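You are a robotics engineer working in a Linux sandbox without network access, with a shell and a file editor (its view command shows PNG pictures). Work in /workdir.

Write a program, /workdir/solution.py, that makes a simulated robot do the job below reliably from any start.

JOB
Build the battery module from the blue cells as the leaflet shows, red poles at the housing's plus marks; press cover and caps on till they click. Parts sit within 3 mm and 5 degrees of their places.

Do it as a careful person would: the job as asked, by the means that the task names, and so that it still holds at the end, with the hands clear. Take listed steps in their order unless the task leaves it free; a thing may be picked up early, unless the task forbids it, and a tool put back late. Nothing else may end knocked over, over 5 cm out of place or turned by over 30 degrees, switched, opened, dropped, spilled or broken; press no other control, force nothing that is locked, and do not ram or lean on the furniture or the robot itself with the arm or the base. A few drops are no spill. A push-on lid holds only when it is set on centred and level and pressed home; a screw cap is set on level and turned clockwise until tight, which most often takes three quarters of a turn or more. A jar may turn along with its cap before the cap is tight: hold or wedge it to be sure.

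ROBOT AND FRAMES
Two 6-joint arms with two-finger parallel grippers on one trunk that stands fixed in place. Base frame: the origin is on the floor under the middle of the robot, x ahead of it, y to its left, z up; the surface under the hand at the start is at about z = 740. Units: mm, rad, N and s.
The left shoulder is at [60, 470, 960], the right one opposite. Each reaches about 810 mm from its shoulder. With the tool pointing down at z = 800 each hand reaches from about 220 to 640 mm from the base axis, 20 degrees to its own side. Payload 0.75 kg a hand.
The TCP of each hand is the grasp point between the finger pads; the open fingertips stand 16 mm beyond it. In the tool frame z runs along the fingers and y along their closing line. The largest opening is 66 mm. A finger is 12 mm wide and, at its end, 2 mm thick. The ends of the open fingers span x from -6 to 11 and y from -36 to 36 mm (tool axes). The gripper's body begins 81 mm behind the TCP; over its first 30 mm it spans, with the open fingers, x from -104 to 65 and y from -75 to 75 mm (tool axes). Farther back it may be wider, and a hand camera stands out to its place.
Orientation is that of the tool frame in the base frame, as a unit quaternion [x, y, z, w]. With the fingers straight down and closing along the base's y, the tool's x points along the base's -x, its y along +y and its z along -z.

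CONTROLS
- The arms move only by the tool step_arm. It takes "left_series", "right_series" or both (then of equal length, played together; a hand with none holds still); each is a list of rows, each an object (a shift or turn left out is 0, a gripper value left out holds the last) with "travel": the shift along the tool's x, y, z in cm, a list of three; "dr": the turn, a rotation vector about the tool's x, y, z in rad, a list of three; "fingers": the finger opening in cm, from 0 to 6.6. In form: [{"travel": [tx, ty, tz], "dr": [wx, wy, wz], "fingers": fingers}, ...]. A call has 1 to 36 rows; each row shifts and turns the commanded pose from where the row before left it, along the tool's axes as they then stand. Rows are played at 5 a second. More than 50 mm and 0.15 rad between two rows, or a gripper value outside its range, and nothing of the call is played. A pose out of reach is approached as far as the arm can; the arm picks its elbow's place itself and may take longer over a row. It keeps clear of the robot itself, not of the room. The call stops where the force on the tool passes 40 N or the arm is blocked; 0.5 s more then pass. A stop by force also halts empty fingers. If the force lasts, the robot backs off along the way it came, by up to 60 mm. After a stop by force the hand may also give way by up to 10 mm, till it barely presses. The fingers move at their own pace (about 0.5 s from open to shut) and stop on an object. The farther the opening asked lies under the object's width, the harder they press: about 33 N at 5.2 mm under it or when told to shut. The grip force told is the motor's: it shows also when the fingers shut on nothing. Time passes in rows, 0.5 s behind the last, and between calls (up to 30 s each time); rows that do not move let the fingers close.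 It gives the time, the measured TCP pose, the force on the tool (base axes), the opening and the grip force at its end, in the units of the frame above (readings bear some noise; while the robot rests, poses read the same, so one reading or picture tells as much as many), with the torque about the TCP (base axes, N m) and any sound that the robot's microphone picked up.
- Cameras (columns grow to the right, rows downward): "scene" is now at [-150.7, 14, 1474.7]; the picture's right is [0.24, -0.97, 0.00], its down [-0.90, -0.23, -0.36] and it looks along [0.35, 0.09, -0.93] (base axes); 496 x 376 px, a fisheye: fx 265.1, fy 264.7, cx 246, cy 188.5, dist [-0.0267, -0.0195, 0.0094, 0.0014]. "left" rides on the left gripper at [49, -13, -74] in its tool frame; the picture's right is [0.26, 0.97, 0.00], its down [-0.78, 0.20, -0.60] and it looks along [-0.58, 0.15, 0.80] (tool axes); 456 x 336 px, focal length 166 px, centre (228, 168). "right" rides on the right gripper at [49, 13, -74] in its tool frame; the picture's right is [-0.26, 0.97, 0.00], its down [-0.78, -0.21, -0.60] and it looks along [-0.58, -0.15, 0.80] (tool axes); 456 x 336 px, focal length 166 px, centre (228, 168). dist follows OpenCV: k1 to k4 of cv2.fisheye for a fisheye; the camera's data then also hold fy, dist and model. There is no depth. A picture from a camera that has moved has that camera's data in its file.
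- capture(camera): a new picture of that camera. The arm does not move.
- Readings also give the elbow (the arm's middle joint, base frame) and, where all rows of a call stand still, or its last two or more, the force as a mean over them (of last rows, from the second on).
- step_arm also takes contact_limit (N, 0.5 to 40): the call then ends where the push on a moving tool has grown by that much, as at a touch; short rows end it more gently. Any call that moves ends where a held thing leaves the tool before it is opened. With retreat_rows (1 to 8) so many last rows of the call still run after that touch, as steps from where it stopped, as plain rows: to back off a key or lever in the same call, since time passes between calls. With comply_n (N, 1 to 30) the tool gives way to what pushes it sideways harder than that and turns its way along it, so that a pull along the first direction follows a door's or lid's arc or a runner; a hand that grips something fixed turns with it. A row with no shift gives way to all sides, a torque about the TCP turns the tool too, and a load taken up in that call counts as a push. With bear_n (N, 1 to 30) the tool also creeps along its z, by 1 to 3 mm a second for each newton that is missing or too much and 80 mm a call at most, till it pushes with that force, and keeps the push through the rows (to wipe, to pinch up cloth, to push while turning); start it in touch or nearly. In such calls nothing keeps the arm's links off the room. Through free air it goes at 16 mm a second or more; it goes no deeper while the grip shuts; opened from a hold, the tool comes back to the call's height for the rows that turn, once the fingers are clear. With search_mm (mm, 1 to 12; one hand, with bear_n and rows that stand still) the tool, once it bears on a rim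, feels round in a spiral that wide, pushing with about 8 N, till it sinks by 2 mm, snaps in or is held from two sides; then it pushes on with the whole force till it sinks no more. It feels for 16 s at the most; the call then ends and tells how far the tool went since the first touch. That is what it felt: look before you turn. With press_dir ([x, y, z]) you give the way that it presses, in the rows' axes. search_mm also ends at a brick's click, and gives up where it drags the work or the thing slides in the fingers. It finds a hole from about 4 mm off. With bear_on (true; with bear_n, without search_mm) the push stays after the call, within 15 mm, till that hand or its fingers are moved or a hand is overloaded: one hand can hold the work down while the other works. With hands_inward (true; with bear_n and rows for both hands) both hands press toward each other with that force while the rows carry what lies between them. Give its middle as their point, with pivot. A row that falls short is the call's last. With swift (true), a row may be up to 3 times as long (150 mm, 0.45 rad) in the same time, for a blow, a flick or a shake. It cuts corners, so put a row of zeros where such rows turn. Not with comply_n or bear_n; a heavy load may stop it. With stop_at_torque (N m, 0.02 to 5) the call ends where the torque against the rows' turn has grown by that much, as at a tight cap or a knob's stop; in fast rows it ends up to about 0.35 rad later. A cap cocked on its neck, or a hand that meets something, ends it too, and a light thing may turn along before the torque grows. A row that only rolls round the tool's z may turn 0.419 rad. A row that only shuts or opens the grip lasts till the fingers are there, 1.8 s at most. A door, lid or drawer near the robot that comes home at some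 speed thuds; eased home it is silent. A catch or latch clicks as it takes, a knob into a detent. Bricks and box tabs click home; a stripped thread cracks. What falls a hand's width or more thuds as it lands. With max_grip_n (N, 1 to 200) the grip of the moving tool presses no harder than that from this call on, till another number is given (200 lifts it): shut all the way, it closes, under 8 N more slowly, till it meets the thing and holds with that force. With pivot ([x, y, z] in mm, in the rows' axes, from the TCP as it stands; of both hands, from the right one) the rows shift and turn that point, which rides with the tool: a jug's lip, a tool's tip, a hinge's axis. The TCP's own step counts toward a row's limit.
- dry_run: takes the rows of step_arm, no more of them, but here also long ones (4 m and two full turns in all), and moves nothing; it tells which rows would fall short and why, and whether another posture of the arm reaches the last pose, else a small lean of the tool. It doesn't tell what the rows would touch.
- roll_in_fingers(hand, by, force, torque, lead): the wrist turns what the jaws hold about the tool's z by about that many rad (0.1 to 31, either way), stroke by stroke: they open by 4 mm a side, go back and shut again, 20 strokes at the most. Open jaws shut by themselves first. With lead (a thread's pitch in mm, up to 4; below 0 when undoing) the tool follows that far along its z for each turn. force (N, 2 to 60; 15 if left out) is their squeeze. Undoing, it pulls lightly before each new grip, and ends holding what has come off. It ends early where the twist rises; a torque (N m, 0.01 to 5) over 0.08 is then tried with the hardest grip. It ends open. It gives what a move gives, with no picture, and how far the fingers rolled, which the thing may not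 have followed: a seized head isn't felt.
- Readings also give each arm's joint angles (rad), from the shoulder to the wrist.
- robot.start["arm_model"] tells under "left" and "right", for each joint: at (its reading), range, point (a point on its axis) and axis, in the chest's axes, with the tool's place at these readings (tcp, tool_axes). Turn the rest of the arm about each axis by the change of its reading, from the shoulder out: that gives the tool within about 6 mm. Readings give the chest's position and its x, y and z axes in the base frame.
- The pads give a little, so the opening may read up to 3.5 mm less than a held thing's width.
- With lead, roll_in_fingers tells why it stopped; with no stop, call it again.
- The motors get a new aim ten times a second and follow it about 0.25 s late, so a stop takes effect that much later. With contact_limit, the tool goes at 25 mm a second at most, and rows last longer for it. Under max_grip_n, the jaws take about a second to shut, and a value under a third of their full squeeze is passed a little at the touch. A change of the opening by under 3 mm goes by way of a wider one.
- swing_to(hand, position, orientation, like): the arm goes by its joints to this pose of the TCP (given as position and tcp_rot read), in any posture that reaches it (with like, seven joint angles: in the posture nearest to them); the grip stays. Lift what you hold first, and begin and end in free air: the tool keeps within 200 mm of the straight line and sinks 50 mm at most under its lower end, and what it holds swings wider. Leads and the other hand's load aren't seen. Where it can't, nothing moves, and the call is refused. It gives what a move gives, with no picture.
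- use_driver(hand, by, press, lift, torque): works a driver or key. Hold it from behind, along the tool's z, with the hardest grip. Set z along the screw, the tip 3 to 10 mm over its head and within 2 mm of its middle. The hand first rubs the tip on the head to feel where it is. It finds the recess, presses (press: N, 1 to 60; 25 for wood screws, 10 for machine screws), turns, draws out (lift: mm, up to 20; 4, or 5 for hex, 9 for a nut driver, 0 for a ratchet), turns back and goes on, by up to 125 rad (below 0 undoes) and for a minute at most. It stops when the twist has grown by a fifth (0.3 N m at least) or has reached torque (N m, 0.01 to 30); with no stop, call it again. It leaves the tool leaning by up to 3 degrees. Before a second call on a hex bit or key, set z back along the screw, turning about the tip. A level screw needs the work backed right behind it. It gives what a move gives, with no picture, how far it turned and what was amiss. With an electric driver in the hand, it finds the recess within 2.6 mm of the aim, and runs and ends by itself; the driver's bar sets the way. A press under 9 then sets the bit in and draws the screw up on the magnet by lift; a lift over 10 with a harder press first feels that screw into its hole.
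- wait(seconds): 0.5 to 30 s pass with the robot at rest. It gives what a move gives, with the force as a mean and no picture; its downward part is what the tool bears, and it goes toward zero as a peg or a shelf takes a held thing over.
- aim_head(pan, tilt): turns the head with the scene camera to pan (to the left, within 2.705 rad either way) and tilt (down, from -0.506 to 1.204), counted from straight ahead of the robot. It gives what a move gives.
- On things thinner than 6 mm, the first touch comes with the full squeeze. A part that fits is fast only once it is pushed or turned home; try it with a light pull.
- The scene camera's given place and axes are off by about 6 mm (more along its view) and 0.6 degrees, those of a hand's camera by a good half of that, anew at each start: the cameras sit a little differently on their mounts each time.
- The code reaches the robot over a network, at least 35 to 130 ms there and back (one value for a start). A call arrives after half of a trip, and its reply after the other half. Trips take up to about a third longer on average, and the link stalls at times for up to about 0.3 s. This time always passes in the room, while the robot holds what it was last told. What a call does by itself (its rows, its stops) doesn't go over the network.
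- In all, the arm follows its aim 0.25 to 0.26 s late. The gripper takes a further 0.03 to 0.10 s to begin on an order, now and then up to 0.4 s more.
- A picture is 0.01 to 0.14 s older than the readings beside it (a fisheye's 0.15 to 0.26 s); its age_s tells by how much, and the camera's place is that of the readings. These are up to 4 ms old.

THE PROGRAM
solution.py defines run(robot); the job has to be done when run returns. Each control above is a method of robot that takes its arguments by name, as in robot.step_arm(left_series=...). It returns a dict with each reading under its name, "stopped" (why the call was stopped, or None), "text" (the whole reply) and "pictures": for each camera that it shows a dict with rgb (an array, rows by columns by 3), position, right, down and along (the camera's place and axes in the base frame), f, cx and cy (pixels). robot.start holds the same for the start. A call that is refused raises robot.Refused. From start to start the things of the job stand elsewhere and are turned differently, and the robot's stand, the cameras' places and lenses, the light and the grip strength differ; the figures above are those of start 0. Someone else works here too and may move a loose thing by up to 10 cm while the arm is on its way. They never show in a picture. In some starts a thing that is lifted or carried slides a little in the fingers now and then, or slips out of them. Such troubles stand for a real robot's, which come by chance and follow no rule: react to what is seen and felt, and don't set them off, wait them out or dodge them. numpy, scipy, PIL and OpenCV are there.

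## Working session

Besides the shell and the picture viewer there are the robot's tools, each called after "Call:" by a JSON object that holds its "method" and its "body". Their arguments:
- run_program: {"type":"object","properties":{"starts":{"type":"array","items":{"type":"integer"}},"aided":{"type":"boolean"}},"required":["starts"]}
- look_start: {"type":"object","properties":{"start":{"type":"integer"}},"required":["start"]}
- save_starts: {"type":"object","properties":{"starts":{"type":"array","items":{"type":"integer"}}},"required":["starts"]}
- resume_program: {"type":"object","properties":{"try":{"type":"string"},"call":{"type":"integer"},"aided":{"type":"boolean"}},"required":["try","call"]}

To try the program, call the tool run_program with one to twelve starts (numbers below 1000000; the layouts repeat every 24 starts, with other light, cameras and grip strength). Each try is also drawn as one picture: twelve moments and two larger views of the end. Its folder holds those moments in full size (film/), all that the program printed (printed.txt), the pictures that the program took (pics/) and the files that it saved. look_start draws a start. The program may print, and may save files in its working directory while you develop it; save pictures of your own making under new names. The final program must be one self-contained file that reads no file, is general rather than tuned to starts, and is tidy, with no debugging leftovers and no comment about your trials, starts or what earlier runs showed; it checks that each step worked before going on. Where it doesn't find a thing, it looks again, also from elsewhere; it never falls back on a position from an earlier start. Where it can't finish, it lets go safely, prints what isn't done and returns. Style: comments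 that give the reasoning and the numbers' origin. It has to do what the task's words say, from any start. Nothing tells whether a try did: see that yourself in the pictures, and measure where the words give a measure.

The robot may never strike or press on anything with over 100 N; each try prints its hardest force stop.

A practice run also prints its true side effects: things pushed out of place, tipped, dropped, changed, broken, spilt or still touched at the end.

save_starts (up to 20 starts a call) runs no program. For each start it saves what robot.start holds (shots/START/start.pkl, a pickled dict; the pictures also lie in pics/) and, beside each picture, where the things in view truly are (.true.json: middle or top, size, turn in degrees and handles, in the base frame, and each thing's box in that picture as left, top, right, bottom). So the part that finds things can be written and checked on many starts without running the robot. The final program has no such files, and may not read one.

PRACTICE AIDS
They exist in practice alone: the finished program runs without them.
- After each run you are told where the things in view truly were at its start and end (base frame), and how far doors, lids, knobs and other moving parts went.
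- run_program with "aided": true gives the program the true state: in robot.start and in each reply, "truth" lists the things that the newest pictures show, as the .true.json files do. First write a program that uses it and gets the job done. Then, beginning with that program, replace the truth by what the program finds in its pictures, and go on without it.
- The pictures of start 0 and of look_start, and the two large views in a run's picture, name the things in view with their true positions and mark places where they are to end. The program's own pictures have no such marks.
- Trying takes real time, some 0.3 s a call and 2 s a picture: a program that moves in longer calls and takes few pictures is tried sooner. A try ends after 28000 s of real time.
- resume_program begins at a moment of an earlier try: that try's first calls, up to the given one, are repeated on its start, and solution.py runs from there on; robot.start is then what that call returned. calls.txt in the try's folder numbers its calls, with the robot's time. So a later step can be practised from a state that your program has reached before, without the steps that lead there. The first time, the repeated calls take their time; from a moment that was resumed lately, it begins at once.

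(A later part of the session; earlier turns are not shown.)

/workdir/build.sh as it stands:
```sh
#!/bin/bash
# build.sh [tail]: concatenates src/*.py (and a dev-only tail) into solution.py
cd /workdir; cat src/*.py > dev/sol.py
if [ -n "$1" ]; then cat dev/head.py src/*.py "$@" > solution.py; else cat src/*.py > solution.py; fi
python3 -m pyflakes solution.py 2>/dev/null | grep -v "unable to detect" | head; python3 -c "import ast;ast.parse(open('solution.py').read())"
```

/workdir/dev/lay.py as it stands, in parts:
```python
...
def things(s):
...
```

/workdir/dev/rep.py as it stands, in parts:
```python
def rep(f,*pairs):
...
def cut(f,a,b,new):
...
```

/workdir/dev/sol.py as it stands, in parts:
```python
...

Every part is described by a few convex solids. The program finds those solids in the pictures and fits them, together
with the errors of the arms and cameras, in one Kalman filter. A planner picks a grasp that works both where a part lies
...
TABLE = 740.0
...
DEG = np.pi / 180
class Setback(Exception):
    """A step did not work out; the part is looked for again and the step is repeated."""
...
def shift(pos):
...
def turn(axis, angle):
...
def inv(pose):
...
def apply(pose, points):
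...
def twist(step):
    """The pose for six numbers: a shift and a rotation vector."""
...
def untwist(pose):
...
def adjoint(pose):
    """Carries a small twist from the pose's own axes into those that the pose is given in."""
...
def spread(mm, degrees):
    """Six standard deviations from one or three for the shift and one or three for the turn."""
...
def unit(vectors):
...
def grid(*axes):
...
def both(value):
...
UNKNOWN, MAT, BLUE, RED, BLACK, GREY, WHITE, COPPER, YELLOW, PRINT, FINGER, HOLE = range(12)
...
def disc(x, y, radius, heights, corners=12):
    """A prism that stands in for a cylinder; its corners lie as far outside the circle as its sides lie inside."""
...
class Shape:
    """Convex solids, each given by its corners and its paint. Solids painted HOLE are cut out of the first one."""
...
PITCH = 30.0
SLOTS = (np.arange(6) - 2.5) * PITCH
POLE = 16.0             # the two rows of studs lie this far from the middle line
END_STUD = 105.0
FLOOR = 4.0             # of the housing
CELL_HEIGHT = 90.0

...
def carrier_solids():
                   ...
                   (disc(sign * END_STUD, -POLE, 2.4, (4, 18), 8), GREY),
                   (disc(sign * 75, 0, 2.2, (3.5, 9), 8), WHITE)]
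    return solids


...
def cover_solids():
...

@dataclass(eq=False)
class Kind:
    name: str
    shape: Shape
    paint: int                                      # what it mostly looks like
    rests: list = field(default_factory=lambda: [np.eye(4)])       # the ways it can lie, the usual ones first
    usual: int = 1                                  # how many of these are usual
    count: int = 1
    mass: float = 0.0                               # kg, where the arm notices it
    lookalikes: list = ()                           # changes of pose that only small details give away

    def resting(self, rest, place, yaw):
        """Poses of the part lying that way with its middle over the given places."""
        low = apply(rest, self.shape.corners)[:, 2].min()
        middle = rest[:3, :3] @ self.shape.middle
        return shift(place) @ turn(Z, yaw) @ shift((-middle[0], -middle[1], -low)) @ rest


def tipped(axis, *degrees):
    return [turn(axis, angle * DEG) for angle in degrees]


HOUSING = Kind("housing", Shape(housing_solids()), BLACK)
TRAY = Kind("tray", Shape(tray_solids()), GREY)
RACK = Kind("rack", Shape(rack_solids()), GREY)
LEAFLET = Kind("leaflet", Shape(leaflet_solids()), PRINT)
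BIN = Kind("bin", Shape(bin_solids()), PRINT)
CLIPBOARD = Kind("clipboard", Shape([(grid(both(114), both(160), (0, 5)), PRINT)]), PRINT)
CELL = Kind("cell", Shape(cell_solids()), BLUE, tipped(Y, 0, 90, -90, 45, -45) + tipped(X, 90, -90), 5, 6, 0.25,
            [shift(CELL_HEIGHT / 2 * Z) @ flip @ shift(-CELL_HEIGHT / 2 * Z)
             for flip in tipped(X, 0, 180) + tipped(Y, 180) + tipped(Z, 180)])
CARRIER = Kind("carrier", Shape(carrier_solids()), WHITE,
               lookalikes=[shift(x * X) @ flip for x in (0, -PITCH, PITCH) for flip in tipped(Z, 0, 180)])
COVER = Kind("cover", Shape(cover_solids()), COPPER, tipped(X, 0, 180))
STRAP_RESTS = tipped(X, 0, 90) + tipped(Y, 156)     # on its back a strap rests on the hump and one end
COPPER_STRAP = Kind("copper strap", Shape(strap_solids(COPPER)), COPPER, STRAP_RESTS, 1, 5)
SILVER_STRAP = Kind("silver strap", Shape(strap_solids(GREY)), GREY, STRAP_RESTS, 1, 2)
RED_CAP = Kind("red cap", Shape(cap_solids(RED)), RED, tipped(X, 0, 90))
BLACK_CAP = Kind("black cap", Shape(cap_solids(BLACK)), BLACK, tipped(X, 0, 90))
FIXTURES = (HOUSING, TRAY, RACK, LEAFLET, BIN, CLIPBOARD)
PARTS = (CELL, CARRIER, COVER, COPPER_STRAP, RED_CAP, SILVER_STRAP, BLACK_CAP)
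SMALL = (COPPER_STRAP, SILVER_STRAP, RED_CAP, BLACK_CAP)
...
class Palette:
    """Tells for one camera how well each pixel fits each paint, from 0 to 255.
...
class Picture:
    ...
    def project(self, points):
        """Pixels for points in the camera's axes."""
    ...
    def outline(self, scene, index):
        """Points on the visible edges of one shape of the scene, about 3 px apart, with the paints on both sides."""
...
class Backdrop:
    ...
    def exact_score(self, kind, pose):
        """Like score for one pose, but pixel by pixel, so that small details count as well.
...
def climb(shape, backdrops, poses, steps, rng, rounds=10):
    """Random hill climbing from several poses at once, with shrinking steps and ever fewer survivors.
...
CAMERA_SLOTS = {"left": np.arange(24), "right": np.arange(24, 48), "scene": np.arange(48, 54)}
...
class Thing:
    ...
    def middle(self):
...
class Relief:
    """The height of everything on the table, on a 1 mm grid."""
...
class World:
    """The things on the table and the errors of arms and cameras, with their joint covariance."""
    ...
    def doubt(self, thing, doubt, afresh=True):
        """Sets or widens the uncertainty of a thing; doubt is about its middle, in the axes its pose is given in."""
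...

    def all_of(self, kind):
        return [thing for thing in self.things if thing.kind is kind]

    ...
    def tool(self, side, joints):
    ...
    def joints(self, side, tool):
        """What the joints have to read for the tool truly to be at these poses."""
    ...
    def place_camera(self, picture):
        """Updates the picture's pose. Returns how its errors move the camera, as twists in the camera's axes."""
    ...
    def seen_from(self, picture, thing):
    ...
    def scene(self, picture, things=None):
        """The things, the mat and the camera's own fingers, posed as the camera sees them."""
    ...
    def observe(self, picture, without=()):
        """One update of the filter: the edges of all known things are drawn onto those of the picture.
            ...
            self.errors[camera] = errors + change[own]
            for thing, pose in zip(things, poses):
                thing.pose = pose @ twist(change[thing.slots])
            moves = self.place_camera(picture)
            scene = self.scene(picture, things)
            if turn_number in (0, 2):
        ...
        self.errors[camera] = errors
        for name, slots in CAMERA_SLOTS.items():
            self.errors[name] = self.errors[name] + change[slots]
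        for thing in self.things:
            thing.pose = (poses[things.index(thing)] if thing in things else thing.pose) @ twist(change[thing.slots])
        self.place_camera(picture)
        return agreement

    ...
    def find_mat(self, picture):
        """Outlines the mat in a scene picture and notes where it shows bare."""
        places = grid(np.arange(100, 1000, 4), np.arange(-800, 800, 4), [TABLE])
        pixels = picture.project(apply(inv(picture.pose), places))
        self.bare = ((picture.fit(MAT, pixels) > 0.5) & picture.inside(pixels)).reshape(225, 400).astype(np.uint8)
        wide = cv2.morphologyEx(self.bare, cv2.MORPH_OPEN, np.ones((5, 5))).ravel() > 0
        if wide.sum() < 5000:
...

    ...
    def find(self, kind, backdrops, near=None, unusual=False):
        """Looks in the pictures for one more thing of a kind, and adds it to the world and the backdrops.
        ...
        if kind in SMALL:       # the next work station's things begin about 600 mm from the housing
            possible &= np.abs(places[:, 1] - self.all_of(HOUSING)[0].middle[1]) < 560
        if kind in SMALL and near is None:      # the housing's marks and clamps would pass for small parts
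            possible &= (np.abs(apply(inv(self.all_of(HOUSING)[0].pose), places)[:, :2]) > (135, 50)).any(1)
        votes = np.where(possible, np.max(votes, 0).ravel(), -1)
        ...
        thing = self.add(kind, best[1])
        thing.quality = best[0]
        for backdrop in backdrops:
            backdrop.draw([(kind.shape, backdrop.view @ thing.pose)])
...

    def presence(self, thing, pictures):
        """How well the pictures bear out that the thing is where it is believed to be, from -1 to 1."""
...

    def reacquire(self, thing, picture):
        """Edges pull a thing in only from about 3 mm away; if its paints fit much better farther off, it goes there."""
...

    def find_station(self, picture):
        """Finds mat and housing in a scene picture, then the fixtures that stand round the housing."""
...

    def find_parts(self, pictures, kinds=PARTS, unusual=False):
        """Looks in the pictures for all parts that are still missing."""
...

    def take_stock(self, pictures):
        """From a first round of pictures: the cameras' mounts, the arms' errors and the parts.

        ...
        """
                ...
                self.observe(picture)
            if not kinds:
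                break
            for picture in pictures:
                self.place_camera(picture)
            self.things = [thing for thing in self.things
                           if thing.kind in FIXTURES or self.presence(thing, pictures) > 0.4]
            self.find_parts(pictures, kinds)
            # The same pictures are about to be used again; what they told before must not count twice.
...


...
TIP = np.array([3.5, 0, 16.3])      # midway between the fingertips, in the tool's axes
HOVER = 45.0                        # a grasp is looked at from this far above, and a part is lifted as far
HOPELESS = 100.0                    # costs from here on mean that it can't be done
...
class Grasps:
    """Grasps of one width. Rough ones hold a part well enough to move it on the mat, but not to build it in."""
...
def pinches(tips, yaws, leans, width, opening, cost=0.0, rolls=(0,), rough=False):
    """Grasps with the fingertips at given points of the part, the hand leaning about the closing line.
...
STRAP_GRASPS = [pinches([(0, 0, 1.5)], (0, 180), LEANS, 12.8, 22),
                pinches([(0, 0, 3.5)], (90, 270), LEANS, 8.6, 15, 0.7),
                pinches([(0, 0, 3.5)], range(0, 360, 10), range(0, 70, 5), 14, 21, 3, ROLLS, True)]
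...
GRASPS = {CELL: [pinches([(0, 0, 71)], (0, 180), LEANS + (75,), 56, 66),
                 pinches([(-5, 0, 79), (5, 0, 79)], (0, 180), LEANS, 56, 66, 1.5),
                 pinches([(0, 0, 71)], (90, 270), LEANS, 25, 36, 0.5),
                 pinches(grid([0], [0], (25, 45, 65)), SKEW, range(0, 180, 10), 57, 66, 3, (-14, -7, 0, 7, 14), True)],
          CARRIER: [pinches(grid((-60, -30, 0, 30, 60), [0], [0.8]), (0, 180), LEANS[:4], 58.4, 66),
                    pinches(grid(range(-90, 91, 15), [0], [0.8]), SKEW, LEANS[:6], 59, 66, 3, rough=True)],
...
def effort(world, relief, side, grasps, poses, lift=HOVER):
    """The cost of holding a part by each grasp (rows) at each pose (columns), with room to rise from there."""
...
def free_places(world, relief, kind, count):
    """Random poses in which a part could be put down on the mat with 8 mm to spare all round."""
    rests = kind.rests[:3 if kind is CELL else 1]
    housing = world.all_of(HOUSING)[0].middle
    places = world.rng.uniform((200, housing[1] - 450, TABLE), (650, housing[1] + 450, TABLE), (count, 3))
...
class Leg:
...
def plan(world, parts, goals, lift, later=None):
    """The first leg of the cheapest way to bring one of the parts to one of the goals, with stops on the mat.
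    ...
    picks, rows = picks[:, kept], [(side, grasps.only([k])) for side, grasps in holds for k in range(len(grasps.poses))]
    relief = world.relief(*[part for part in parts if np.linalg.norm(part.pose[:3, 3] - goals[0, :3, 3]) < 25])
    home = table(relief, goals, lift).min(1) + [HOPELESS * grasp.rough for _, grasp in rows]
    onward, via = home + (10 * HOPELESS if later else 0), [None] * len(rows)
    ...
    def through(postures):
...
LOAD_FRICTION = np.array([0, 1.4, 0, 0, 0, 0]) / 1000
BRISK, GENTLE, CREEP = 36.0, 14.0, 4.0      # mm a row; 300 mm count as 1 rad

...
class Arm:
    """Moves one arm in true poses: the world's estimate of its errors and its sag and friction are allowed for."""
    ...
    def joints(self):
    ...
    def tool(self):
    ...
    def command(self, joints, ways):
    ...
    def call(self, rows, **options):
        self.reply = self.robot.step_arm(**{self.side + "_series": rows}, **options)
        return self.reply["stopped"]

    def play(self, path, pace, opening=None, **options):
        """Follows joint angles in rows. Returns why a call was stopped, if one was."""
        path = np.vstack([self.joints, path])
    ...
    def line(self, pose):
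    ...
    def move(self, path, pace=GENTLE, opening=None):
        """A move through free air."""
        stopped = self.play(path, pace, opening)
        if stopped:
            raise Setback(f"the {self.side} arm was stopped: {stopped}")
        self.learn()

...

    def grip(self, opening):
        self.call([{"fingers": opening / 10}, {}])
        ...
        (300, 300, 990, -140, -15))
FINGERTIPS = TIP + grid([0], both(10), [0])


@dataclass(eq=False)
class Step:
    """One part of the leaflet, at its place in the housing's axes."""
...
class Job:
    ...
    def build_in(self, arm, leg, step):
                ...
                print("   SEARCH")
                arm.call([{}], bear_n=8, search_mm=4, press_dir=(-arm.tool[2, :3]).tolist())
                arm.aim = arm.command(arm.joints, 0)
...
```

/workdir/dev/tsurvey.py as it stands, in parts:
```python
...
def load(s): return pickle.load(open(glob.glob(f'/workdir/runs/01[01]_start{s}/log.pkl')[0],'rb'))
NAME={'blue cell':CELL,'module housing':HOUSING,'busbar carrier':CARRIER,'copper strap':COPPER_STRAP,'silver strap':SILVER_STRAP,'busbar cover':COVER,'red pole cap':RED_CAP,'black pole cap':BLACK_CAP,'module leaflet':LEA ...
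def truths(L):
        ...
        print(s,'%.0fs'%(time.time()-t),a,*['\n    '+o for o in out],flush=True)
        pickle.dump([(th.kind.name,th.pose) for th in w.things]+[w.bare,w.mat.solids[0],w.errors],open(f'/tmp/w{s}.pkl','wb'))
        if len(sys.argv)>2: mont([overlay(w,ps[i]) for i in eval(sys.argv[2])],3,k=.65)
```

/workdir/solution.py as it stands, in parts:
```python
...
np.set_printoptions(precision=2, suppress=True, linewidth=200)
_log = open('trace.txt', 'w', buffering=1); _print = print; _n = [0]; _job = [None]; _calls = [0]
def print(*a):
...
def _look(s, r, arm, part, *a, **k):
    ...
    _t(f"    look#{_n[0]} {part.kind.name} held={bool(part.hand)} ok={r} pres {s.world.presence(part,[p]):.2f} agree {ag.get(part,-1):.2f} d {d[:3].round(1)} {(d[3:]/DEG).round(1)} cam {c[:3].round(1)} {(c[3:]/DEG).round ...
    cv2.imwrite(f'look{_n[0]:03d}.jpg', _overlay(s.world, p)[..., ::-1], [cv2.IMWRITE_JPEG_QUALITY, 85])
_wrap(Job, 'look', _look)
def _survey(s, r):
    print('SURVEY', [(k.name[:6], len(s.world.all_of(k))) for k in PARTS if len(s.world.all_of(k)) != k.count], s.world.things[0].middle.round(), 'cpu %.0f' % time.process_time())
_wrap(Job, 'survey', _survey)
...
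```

```bash
cd /workdir; df -h . | tail -1; du -sh runs; cat > dev/e1.py <<'EOF'
from rep import *
# ---- shapes: key points
rep('b_shapes.py',
 ('''    lookalikes: list = ()                           # changes of pose that only small details give away
''','''    lookalikes: list = ()                           # changes of pose that only small details give away
    holes: np.ndarray = None                        # where studs pass through it
    studs: np.ndarray = None
'''),
 ('''             for flip in tipped(X, 0, 180) + tipped(Y, 180) + tipped(Z, 180)])''',
  '''             for flip in tipped(X, 0, 180) + tipped(Y, 180) + tipped(Z, 180)], studs=grid([0], both(POLE), [96]))'''),
 ('''for flip in tipped(Z, 0, 180)])
COVER = Kind("cover", Shape(cover_solids()), COPPER, tipped(X, 0, 180))''',
  '''for flip in tipped(Z, 0, 180)],
               holes=grid(SLOTS, both(POLE), [2]), studs=np.r_[grid(both(END_STUD), [-POLE], [10]), grid(both(PEG), [0], [8])])
COVER = Kind("cover", Shape(cover_solids()), COPPER, tipped(X, 0, 180), holes=grid(both(PEG), [0], [10]))'''),
 ('COPPER, STRAP_RESTS, 1, 5)','COPPER, STRAP_RESTS, 1, 5, holes=STRAP_HOLES)'),
 ('GREY, STRAP_RESTS, 1, 2)','GREY, STRAP_RESTS, 1, 2, holes=STRAP_HOLES)'),
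 ('RED, tipped(X, 0, 90))','RED, tipped(X, 0, 90), holes=np.array([10 * Z]))'),
 ('BLACK, tipped(X, 0, 90))','BLACK, tipped(X, 0, 90), holes=np.array([10 * Z]))'),
 ('STRAP_RESTS = tipped','STRAP_HOLES = grid(both(PITCH / 2), [0], [1])\nSTRAP_RESTS = tipped'),
 ('END_STUD = 105.0\n','END_STUD = 105.0\nPEG = 75.0              # the cover clicks onto two pegs of the carrier\n'),
 ('disc(sign * 75, 0,','disc(sign * PEG, 0,'))
# ---- world
rep('d_world.py',
 ('''    def all_of(self, kind):''','''    def tie(self, thing, base, pose, doubt):
        """An update of the filter from knowing that a thing rests on another one at about this pose."""
        rows = np.zeros((6, len(self.covariance)))
        rows[:, thing.slots], rows[:, base.slots] = np.eye(6), -adjoint(inv(thing.pose) @ base.pose)
        gain = self.covariance @ rows.T @ np.linalg.inv(rows @ self.covariance @ rows.T + np.diag(doubt ** 2))
        self.covariance -= gain @ rows @ self.covariance
        self.correct(gain @ untwist(inv(thing.pose) @ pose))

    def correct(self, change):
        for camera, slots in CAMERA_SLOTS.items():
            self.errors[camera] = self.errors[camera] + change[slots]
        for thing in self.things:
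            thing.pose = thing.pose @ twist(change[thing.slots])

    @property
    def housing(self):
        return self.things[0]

    def all_of(self, kind):'''),
 ('''        for name, slots in CAMERA_SLOTS.items():
            self.errors[name] = self.errors[name] + change[slots]
        for thing in self.things:
            thing.pose = (poses[things.index(thing)] if thing in things else thing.pose) @ twist(change[thing.slots])
''','''        for thing, pose in zip(things, poses):
            thing.pose = pose
        self.correct(change)
'''),
 ('''        """Outlines the mat in a scene picture and notes where it shows bare."""''','''        """Outlines the mat in a scene picture."""'''),
 ('''        self.bare = ((picture''','''        bare = ((picture'''),
 ('morphologyEx(self.bare,','morphologyEx(bare,'),
 ('self.all_of(HOUSING)[0].middle[1]','self.housing.middle[1]'),
 ('inv(self.all_of(HOUSING)[0].pose)','inv(self.housing.pose)'),
 ('        thing.quality = best[0]\n',''))
cut('d_world.py','    def reacquire(self','    def find_station','''    def reacquire(self, thing, picture, steps):
        """Edges pull a thing in only from about 3 mm away; if its paints fit much better farther off, it goes there."""
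        kind, pose = thing.kind, picture.pose @ self.seen_from(picture, thing)
        backdrop = self.backdrop(picture, thing, (apply(pose, kind.shape.middle[None])[0], kind.shape.radius + 4 * steps[0]))
        found = climb(kind.shape, [backdrop], pose[None].repeat(8, 0), steps, self.rng, 8)[0]
        before, area, _ = backdrop.exact_score(kind, pose)
        guesses = [found @ change for change in kind.lookalikes] or [found]
        gains = [backdrop.exact_score(kind, guess)[0] for guess in guesses]
        if max(gains) > before + 0.3 * area + 20:
            thing.pose = thing.pose @ inv(pose) @ guesses[np.argmax(gains)]
            self.doubt(thing, spread(3, 5))

''')
cut('d_world.py','    def find_parts(self','    def take_stock','''    def find_parts(self, pictures, kinds, **how):
        """Looks in the pictures for all parts of these kinds that are still missing."""
        for picture in pictures:
            self.place_camera(picture)
        backdrops = [self.backdrop(picture) for picture in pictures]
        for kind in kinds:
            while self.missing(kind) and self.find(kind, backdrops, **how):
                pass

    def missing(self, kind):
        return len(self.all_of(kind)) < kind.count

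    def weed_out(self, things, pictures):
        """Forgets those of the things that the pictures don't bear out."""
        for picture in pictures:
            self.place_camera(picture)
        for thing in things:
            if thing.kind in PARTS and self.presence(thing, pictures) < 0.4:
                self.things.remove(thing)

''')
rep('d_world.py',('''            if not kinds:
                break
            for picture in pictures:
                self.place_camera(picture)
            self.things = [thing for thing in self.things
                           if thing.kind in FIXTURES or self.presence(thing, pictures) > 0.4]
''','''            self.weed_out(self.things.copy(), pictures)
            if not kinds:
                break
'''))
# ---- plans
rep('e_plans.py',('world.all_of(HOUSING)[0].middle','world.housing.middle'),
 ('''    relief = world.relief(*[part for part in parts if np.linalg.norm(part.pose[:3, 3] - goals[0, :3, 3]) < 25])
''','''    relief = world.relief() if len(parts) > 1 else relief
'''))
# ---- arms
rep('f_arms.py',('36.0, 14.0, 4.0 ','30.0, 14.0, 4.0 '),
 ('''        self.reply = self.robot.step_arm(**{self.side + "_series": rows}, **options)
''','''        try:
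            self.reply = self.robot.step_arm(**{self.side + "_series": rows}, **options)
        except self.robot.Refused as refusal:
            raise Setback(f"a move was refused: {refusal}") from refusal
'''),
 ('''        stopped = self.play(path, pace, opening)
        if stopped:
            raise Setback(f"the {self.side} arm was stopped: {stopped}")
''','''        stopped = self.play(path, pace, opening)
        if stopped or np.abs(self.off(self.world.tool(self.side, path[-1]), TIP[None])).max() > 9:
            raise Setback(stopped or f"something is in the way of the {self.side} hand")
'''),
 ('''    def grip(self, opening):''','''    def rise(self, height):
        self.move(self.line(shift(height * Z) @ self.tool))

    def bear_down(self, force, rows, **options):
        """Presses straight down. The robot shifts its command itself for that, so it is reckoned anew afterwards."""
        self.call([{}] * rows, bear_n=force, press_dir=(-self.tool[2, :3]).tolist(), **options)
        self.aim = self.command(self.joints, 0)

    def grip(self, opening):'''))
cut('g_job.py','@dataclass(eq=False)\nclass Step',None,'''@dataclass(eq=False)
class Step:
    """One part of the leaflet, at its place in the housing's axes."""
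    kind: Kind
    place: tuple
    yaws: tuple                 # degrees; all of these are right
    entry: float                # how far above its place it first meets the module
    part: Thing = None

    @property
    def lift(self):
        return 112 if self.kind is CELL else 25     # a cell has to pass over the studs of the others

    @property
    def marks(self):
        """The points by which the part's place is judged."""
        return self.kind.studs if self.kind is CELL else self.kind.holes


def leaflet():
    """Cells 1, 3 and 5 red pole forward, 2, 4 and 6 the other way; the straps then join all six in a row."""
    steps = [Step(CELL, (SLOTS[slot], 0, FLOOR), (180 * (slot % 2),), 45) for slot in (0, 2, 4, 1, 3, 5)]
    steps.append(Step(CARRIER, (0, 0, 94), (0,), 11))
    steps += [Step(COPPER_STRAP, (x, POLE, 98.7), (0, 180), 6.5) for x in (-60, 0, 60)]
    steps += [Step(COPPER_STRAP, (x, -POLE, 98.7), (0, 180), 6.5) for x in both(30)]
    steps += [Step(SILVER_STRAP, (x, -POLE, 98.7), (0, 180), 13.5) for x in both(90)]
    steps.append(Step(COVER, (0, 0, 98), (0, 180), 10))
    return steps + [Step(kind, (x, -POLE, 100.7), tuple(range(0, 360, 20)), 11.5)
                    for kind, x in zip((RED_CAP, BLACK_CAP), both(END_STUD))]


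def squared(kind, pose):
    """A part's pose in the tool once the jaws have shut: they turn its nearest pair of faces flat against them."""
    closing = pose[1, :3]
    faces = unit(closing * (1, 1, 0)) if kind in (RED_CAP, BLACK_CAP) else np.eye(3)[np.abs(closing).argmax()]
    normal = pose[:3, :3] @ faces * np.sign(faces @ closing)
    pose = shift(TIP) @ twist(np.r_[0, 0, 0, unit(np.cross(normal, Y)) * np.arccos(min(normal[1], 1))]) @ shift(-TIP) @ pose
    return shift(-apply(pose, kind.shape.middle[None])[0, 1] * Y) @ pose


class Job:
    def __init__(self, robot):
        self.robot, self.world, self.palette = robot, World(), Palette()
        self.arms = {side: Arm(robot, self.world, side) for side in SIDES}
        self.steps = leaflet()
        self.lost = []          # kinds of parts that went astray, each with the spot where it was last known

    # ---- looking

    def park(self, side):
        arm, pose = self.arms[side], hand_pose(side, *PARKED)
        if np.abs(arm.off(pose, FINGERTIPS)).max() > 40:
            arm.travel(pose)

    def use(self, side):
        """Only one arm is over the table at a time."""
        self.park(SIDES[side == "left"])
        return self.arms[side]

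    def overview(self):
        for side in SIDES:
            self.park(side)
        picture = Picture("scene", self.robot.capture(camera="scene")["pictures"]["scene"], self.palette, None)
        self.world.place_camera(picture)
        return picture

    def tour(self):
        for side in SIDES:
            arm = self.use(side)
            for view in TOUR:
                arm.travel(hand_pose(side, *view), 66)
                yield arm.capture()

    def look_round(self, spot):
        """Pictures of a spot from up to three sides, by the hand that gets there best."""
        relief, place = self.world.relief(), shift((*spot[:2], np.clip(spot[2], TABLE + 20, TABLE + 70)))
        costs = {side: effort(self.world, relief, side, VIEWS, place[None], 0).reshape(3, -1) for side in SIDES}
        side = min(SIDES, key=lambda side: np.minimum(costs[side].min(1), 20).sum())
        for poses, sector in zip(VIEWS.poses.reshape(3, -1, 4, 4), costs[side]):
            if sector.min() < HOPELESS:
                self.use(side).travel(place @ poses[sector.argmin()], 66)
                yield self.arms[side].capture()

    def survey(self):
        self.robot.aim_head(pan=0.05, tilt=0.85)
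        picture = self.overview()
        self.world.find_station(picture)
        self.world.take_stock([picture, *self.tour()])

    def search(self, kind, spot=None):
        """Looks for missing parts of a kind: round the spot where one was last, then over the whole mat."""
        world, pictures = self.world, []
        for near, views in ([] if spot is None else [((spot, 150), self.look_round(spot))]) + [(None, self.tour())]:
            if not world.missing(kind):
                return
            for picture in views:
                world.observe(picture)
                pictures.append(picture)
            known = world.things.copy()
            world.find_parts(pictures, [kind], near=near, unusual=True)
            world.weed_out([thing for thing in world.things if thing not in known], pictures)

    def look(self, arm, part):
        """Measures a part, and all else in view, with the hand's camera. Returns whether the part is there."""
        world, picture = self.world, arm.capture()
        for thing in world.things:
            if thing.kind in PARTS:     # any part may have been nudged a little
                world.doubt(thing, spread((0.1, 0.1, 0.02), (0.03, 0.03, 0.1)), afresh=False)
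        world.doubt(part, spread(1, 1.5), afresh=False)
        for steps in (spread(4, 7), spread(9, 20)):
            world.reacquire(part, picture, steps)
            edges, paints = world.observe(picture).get(part, 0), world.presence(part, [picture])
            # Silver on the white carrier hardly shows by its paint, only by its edges.
            if edges > 0.3 and paints > 0.35 or edges > 0.6 and paints > -0.1:
                return True
        return False

    def lose(self, part, spot, why):
        self.world.things.remove(part)
        self.lost.append((part.kind, spot))
        raise Setback(f"the {part.kind.name} {why}")

    # ---- where parts belong

    def places(self, step):
        """The poses at which a step's part may end, fitted to the studs as they truly stand."""
        housing, pose = self.world.housing.pose, shift(step.place)
        if step.kind is not CELL:
            studs = np.vstack([apply(inv(housing) @ done.part.pose, done.kind.studs)[:, :2]
                               for done in self.steps if done.part and done.kind.studs is not None] + [np.zeros(2)])
            holes = step.kind.holes[:, :2]
            misses = studs[None] - (holes + step.place[:2])[:, None]
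            misses = misses[np.arange(len(holes)), np.linalg.norm(misses, axis=2).argmin(1)]
            if np.abs(misses).max() < 6:
                rows = np.vstack([[(1, 0, -y), (0, 1, x)] for x, y in holes])
                x, y, yaw = np.linalg.lstsq(rows, misses.ravel(), rcond=None)[0]
                pose = pose @ shift((x, y, 0)) @ turn(Z, yaw)
        return housing @ pose @ turn(Z, np.array(step.yaws) * DEG)

    def misfit(self, step, pose):
        """Below 1 where a part at this pose sits in its place. One that rests on a stud or rim is 4 mm higher or more."""
        misses = np.abs(apply(pose, step.marks) - apply(self.places(step), step.marks)) / (3.5, 3.5, 3)
        return max(misses.max((1, 2)).min(), np.arccos(min(pose[2, 2], 1)) / (10 * DEG))

    def on_module(self, part):
        return (np.abs(apply(inv(self.world.housing.pose), part.middle[None])[0, :2]) < (125, 38)).all()

    # ---- handling

    def pick(self, leg):
        arm, part, grasp = self.use(leg.side), leg.part, leg.grasp.poses[0]
        planned = part.pose @ grasp
        arm.travel(shift(HOVER * Z) @ planned, leg.grasp.opening)
        if not self.look(arm, part):
            self.lose(part, planned[:3, 3], "is not where it was")
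        if np.abs(apply(part.pose @ grasp, FINGERTIPS) - apply(planned, FINGERTIPS)).max() > 7:
            raise Setback(f"the {part.kind.name} lies otherwise than was thought")
        arm.settle(shift(HOVER * Z) @ part.pose @ grasp, FINGERTIPS, 3)
        arm.settle(part.pose @ grasp, FINGERTIPS, (1.5, 1.5, 0.8))
        arm.grip(0)
        if not 0.55 * leg.grasp.width < arm.gap < leg.grasp.width + 6:
            missed = f"the fingers shut to {arm.gap:.1f} mm, not on the {part.kind.name}"
            arm.grip(leg.grasp.opening)
            raise Setback(missed)
        part.pose, part.hand, arm.held = squared(part.kind, inv(arm.tool) @ part.pose), arm.side, part
        self.world.doubt(part, spread((1, 0.5, 1), (1.5, 3, 1.5)))
        arm.rise(HOVER)
        self.check_hold(arm)
        return arm

    def check_hold(self, arm):
        """Measures anew how the part sits in the fingers, since it may slide at any time."""
        if arm.gap < 4 or not self.look(arm, arm.held):
            raise Setback(f"the {arm.held.kind.name} doesn't sit in the hand as it should")

    def holding(self, arm):
        return Grasps(inv(arm.held.pose)[None], np.zeros(1), arm.gap, min(arm.gap + 9, 66))

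    def easiest(self, arm, poses, lift=HOVER):
        """Which of the poses the held part is best brought to, and at what cost."""
        costs = effort(self.world, self.world.relief(), arm.side, self.holding(arm), poses, lift)[0]
        return costs.argmin(), costs.min()

    def let_go(self, arm):
        """Opens the fingers, rises, and looks at the part where it stays."""
        part, opening = arm.held, self.holding(arm).opening
        part.pose, part.hand, arm.held = arm.tool @ part.pose, None, None
        self.world.doubt(part, spread(1, 1.5))
        arm.grip(opening)
        arm.rise(HOVER)
        if not self.look(arm, part):
            self.lose(part, part.middle, "did not stay where it was put")

    def put_down(self, arm, stop=None):
        """Sets the held part on the mat: at the planned stop if the hand can get there as it now holds it."""
        part = arm.held
        if stop is None or self.easiest(arm, stop[None])[1] >= HOPELESS:
            stops = free_places(self.world, self.world.relief(), part.kind, 3000)
            stop = stops[self.easiest(arm, stops)[0]]
        arm.travel(shift(HOVER * Z) @ stop @ inv(part.pose))
        self.look(arm, part)
        arm.settle(shift(12 * Z) @ stop @ inv(part.pose), FINGERTIPS, 3)
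        arm.play(arm.line(shift(-0.5 * Z) @ stop @ inv(part.pose)), CREEP)
        self.let_go(arm)

    def build_in(self, arm, step):
        part = arm.held
        choice, cost = self.easiest(arm, self.places(step), step.lift)
        if cost >= 1.4 * HOPELESS:
            raise Setback(f"the {part.kind.name} can't be built in as it is held")

        def above(height):
            return shift(height * Z) @ self.places(step)[choice] @ inv(part.pose)

        def foot():
            corners = part.kind.shape.solids[0]
            return apply(part.pose, corners[corners[:, 2] <= corners[:, 2].min()])

        def height():
            return arm.off(above(0), foot())[:, 2].mean()

        arm.travel(above(step.lift))
        self.check_hold(arm)
        arm.settle(above(step.lift), foot(), 2)
        for attempt in range(4):
            arm.settle(above(step.entry + 4), foot(), 1.5)
            self.check_hold(arm)
            arm.settle(above(step.entry + 4), foot(), (0.6, 0.6, 1.5))
            first = step.entry - 12 if step.kind is CELL else -2
            arm.play(arm.line(above(first)), CREEP)
            note("down", arm.off(above(max(first, 0)), foot()).mean(0))
            if height() > max(first, 0) + 2.5 and attempt and step.kind not in PRESSED:
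                arm.bear_down(8, 1, search_mm=4)
                note("searched", arm.off(above(max(first, 0)), foot()).mean(0))
            if step.kind is CELL and height() < step.entry - 5:
                arm.play(arm.line(above(-2)), GENTLE)
                note("down", arm.off(above(0), foot()).mean(0))
            if step.kind in PRESSED:
                for force in (12, 20, 30):
                    arm.bear_down(force, 10)
                    note("pressed", arm.off(above(0), foot()).mean(0))
            self.check_hold(arm)
            note("held misfit", self.misfit(step, arm.tool @ part.pose))
            if self.misfit(step, arm.tool @ part.pose) < 1 or step.kind in PRESSED:
                break
            arm.rise(step.entry + 4 - height())
        else:
            raise Setback(f"the {part.kind.name} does not go into its place")
        self.let_go(arm)
        note("misfit", self.misfit(step, part.pose), untwist(inv(self.places(step)[choice]) @ part.pose)[:3])
        if self.misfit(step, part.pose) >= 1 and step.kind not in PRESSED:
            raise Setback(f"the {part.kind.name} does not sit in its place")
        step.part, part.built_in = part, True
        if step.kind not in PRESSED:
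            self.world.tie(part, self.world.housing, self.places(step)[choice], spread((1.5, 1.5, 0.4), (0.4, 0.4, 2)))

    def recover(self):
        """Brings the hands into a known state, empty and clear of everything, and finds what went astray."""
        for arm in self.arms.values():
            if arm.held and arm.gap < 4:
                self.world.things.remove(arm.held)
                self.lost.append((arm.held.kind, arm.tool[:3, 3] * (1, 1, 0)))
                arm.held = None
            if arm.held:
                self.put_down(arm)
        while self.lost:
            self.search(*self.lost.pop())

    def attempt(self, action, *arguments, tries=10):
        """Repeats an action until it tells that it is through."""
        for _ in range(tries):
            try:
                self.recover()
                if action(*arguments):
                    return True
            except Setback as setback:
                print("Setback:", setback)
        return False

    # ---- the order of work

    def make_room(self, part):
        """Moves a part that the finished module would shut in, while the housing is still empty."""
        world = self.world
        if part not in world.things:
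            return True
        others = [thing for thing in world.things if thing is not part]
        module = [Thing(step.kind, self.places(step)[0], None) for step in self.steps]
        later = Relief([thing for thing in others if thing.kind not in (CELL, CARRIER)] + module)
        if min(effort(world, later, side, grasps, part.pose[None]).min()
               for side in SIDES for grasps in GRASPS[part.kind]) < 9:
            return True
        step = next(step for step in self.steps if step.kind is part.kind)
        leg = plan(world, [part], self.places(step), step.lift, Relief(others + module))
        note("ROOM", leg)
        if leg.cost < HOPELESS:
            self.put_down(self.pick(leg), leg.stop)
        return True

    def advance(self, step):
        """Takes a part one leg nearer to the step's place. Returns whether it is there."""
        def loose():
            return [part for part in self.world.all_of(step.kind) if not part.built_in]

        if not loose():
            self.search(step.kind)
        if not loose():
            raise Setback(f"no {step.kind.name} is to be seen")
        parts = [part for part in loose() if self.on_module(part)][:1] or loose()
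        leg = plan(self.world, parts, self.places(step), step.lift)
        note("LEG", leg)
        if leg.cost >= 1.4 * HOPELESS:
            self.lose(leg.part, leg.part.middle, "can't be reached")
        arm = self.pick(leg)
        if leg.stop is None:
            self.build_in(arm, step)
        else:
            self.put_down(arm, leg.stop)
        return step.part is not None

    def build(self):
        self.survey()
        for kind in (CARRIER, COVER) + SMALL:
            for part in self.world.all_of(kind):
                self.attempt(self.make_room, part, tries=3)
        for step in self.steps:
            if not self.attempt(self.advance, step):
                return


def run(robot):
    job = Job(robot)
    job.build()
    job.attempt(lambda: True, tries=2)
    for side in SIDES:
        job.park(side)
    undone = [step.kind.name for step in job.steps if not step.part]
    print("Not done: " + ", ".join(undone) if undone else "The module is built.")
''')
rep('g_job.py',('''FINGERTIPS = TIP + grid([0], both(10), [0])
''','''FINGERTIPS = TIP + grid([0], both(10), [0])
VIEWS = pinches([(0, 0, 0)], range(0, 360, 30), (0, 15, 30, 45), 66, 66)
VIEWS.poses = VIEWS.poses @ shift((40, 0, -170))    # from there the spot shows well clear of the fingers
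PRESSED = (COVER, RED_CAP, BLACK_CAP)
'''))
EOF
cd dev && python3 e1.py && cd .. && cat > dev/tail.py <<'EOF'


# ---- dev only
import time, pickle, os, re
np.set_printoptions(precision=1, suppress=True, linewidth=200)
_log = open('trace.txt', 'w', buffering=1); _print = print; _n = [0]; _job = [None]; _truth = [[]]; _calls = [0]; _H = [None]
_NAME = {'blue cell': CELL, 'module housing': HOUSING, 'busbar carrier': CARRIER, 'copper strap': COPPER_STRAP, 'silver strap': SILVER_STRAP, 'busbar cover': COVER, 'red pole cap': RED_CAP, 'black pole cap': BLACK_CAP}
def print(*a):
    _print(*a, file=_log)
    if not str(a[0]).startswith('Setback'): _print(*a)
def _t(*a): _print(*a, file=_log)
def note(*a):
    def f(x):
        if isinstance(x, Leg): return f"{x.part.kind.name} {x.part.middle.round()} up{x.part.pose[2,2]:.2f} {x.side} cost {x.cost:.1f} stop {None if x.stop is None else x.stop[:2,3].round()} rough {x.grasp.rough} w{x.grasp.width} lean {np.degrees(np.arccos(-(x.part.pose@x.grasp.poses[0])[2,2])):.0f}"
        return f'{x:.2f}' if isinstance(x, float) else x
    _t('' if a[0].isupper() else '  ', *map(f, a))
def _wrap(cls, name, after):
    f = getattr(cls, name)
    def g(self, *a, **k):
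        r = f(self, *a, **k); after(self, r, *a, **k); return r
    setattr(cls, name, g)
class _Robot:
    def __init__(s, r): s.r = r; s.start = r.start; s.Refused = r.Refused
    def __getattr__(s, name):
        def g(**k):
            r = getattr(s.r, name)(**k); _calls[0] += 1
            if name == 'capture':
                _truth[0] = r.get('truth', []); s.data = r['pictures'][k['camera']]
                for t in _truth[0]:
                    if t['name'] == 'module housing': _H[0] = t
            return r
        return g
def _call(s, r, rows, **o):
    o = {k: v for k, v in o.items() if k != 'press_dir'}
    extra = [k + ':' + str(v) for k, v in s.reply.items() if k not in _keys and k not in ('truth', 'stopped', 'text', 'pictures') and 'allow a turn' not in k and 'mean force' not in k]
    _t(f"    call#{_calls[0]} t{s.reply['time_s']:.0f} {s.side[0]} n{len(rows)} {o or ''} gap{s.gap:.1f} F{np.round(s.reply[s.side+'_ft_force']).astype(int)} {r or ''} {extra or ''}")
    if o and _text[0] < 3: _text[0] += 1; _t('TEXT', s.reply['text'].replace('\n', ' | '))
_text = [0]
_wrap(Arm, 'call', _call)
def _play(s, r, path, pace, *a, **k):
    e = s.tool[:3, 3] - s.world.tool(s.side, path[-1])[:3, 3]
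    _t(f"      miss {e.round(1)} q {(s.miss*1e3).round(1)} way {s.way.round(1)} fr {s.friction.round(1)} at {s.joints.round(3).tolist()} aim {s.aim.round(4).tolist()}")
_wrap(Arm, 'play', _play)
def _overlay(w, p, k=2):
    im = cv2.resize(p.rgb, None, fx=k, fy=k, interpolation=cv2.INTER_CUBIC); sc = w.scene(p)
    for i in range(len(w.things)):
        for u in p.project(apply(sc[i][1], p.outline(sc, i)[0])): cv2.circle(im, tuple(np.round(((u+.5)*k-.5)*4).astype(int)), 3, (255, 255, 0), -1, cv2.LINE_AA, 2)
    return im
def _state(w):
    return dict(things=[(t.kind.name, t.pose, t.slots, t.hand, t.built_in) for t in w.things], errors=dict(w.errors), mounts=dict(w.mounts), seen_at=dict(w.seen_at), cov=w.covariance.copy(), mat=w.mat.solids[0])
_obs = World.observe
def _observe(s, p, *a, **k):
    r = _obs(s, p, *a, **k); s.last = p, r; return r
World.observe = _observe
def _true(w, part, tool=None):
    c = [t for t in _truth[0] if _NAME.get(t['name']) is part.kind]
    if not c or not _H[0]: return ''
    pose = part.pose if tool is None else tool @ part.pose
    m = apply(inv(w.housing.pose) @ pose, part.kind.shape.middle[None])[0]
    H = shift((*_H[0]['centre'][:2], 746)) @ turn(Z, _H[0]['yaw'] * DEG)
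    q = apply(inv(H), np.array([t['centre'] for t in c], float)); i = np.linalg.norm(q - m, axis=1).argmin()
    return f"true {q[i].round(1)} yaw {(c[i]['yaw']-_H[0]['yaw']+90)%180-90:.0f} tilt {c[i]['tilt']} err {(m-q[i]).round(1)}"
_lk = Job.look
def _look(s, arm, part, *a, **k):
    w = s.world; st = _state(w); before = part.pose; pal = (arm.palette.mat, arm.palette.level); _n[0] += 1
    r = _lk(s, arm, part, *a, **k); p, ag = w.last
    d = untwist(inv(before) @ part.pose); data = dict(s.robot.data); data['rgb'] = cv2.imencode('.png', data['rgb'])[1]
    pickle.dump(dict(st, part=w.things.index(part), side=arm.side, data=data, palette=pal, truth=_truth[0], H=_H[0], reply={k: v for k, v in arm.reply.items() if k not in ('truth', 'pictures', 'text')}), open(f'snap{_n[0]:03d}.pkl', 'wb'))
    _t(f"    look#{_n[0]} {part.kind.name} held={bool(part.hand)} ok={r} pres {w.presence(part,[p]):.2f} agree {ag.get(part,-1):.2f} d {d[:3].round(1)} {(d[3:]/DEG).round(1)} {_true(w, part, arm.tool if part.hand else None)}")
    cv2.imwrite(f'look{_n[0]:03d}.jpg', _overlay(w, p)[..., ::-1], [cv2.IMWRITE_JPEG_QUALITY, 85])
    return r
Job.look = _look
def _survey(s, r):
    pickle.dump(_state(s.world), open('survey.pkl', 'wb'))
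    _t('SURVEY', [(k.name[:6], len(s.world.all_of(k))) for k in PARTS if len(s.world.all_of(k)) != k.count], s.world.things[0].middle.round(), 'cpu %.0f' % time.process_time())
_wrap(Job, 'survey', _survey)
def _search(s, r, kind, spot=None):
    _t('SEARCHED', kind.name, spot, '->', [(t.middle.round().tolist(), round(t.pose[2, 2], 2)) for t in s.world.all_of(kind) if not t.built_in], 'missing' * s.world.missing(kind), _true(s.world, s.world.things[-1]))
_wrap(Job, 'search', _search)
_run = run
def run(robot):
    global _keys
    _keys = set(robot.start)
    try: _run(_Robot(robot))
    except Exception:
        import traceback; _t(traceback.format_exc()); raise
    finally: _t('END cpu %.0f calls %d' % (time.process_time(), _calls[0]))
EOF
./build.sh dev/tail.py; cat > dev/tr.sh <<'EOF'
#!/bin/bash
# tr.sh dir [pattern] : trace without calls
grep -v -E "^      miss|^    call" /workdir/runs/$1/trace.txt | cut -c1-${2:-200}
EOF
chmod +x dev/tr.sh; cd dev; OMP_NUM_THREADS=1 python3 -c "
from sol import *
print(VIEWS.poses.shape, VIEWS.costs[:7])
print(squared(COPPER_STRAP, turn(Z,0.3)@inv(STRAP_GRASPS[0].poses[3])).round(2), inv(STRAP_GRASPS[0].poses[3]).round(2))
"; sed -i 's/,w.bare,/,None,/; s/\[w.bare,/[None,/' tsurvey.py; OMP_NUM_THREADS=1 python3 tsurvey.py "[48]"
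```

```text
/dev/vda        252G  3.4G   78G   5% /
850M	runs
(84, 4, 4) [1.265625 0.5625   0.140625 0.       0.140625 0.5625   1.265625]
[[-0.79 -0.   -0.62  6.48]
 [-0.    1.   -0.    0.  ]
 [ 0.62  0.   -0.79 19.91]
 [ 0.    0.    0.    1.  ]] [[-0.79  0.   -0.62  6.32]
 [ 0.    1.    0.   -0.  ]
 [ 0.62  0.   -0.79 19.91]
 [ 0.    0.    0.    1.  ]]
48 24s n=15 gauge [0.2 5.5 0. ] -0.5 scale 0.9992 med 0.6 minq 0.54 
    MISS copper strap [291.0, 20.0, 745.0] 
    MISS black pole cap [399.0, -89.0, 750.0]
```

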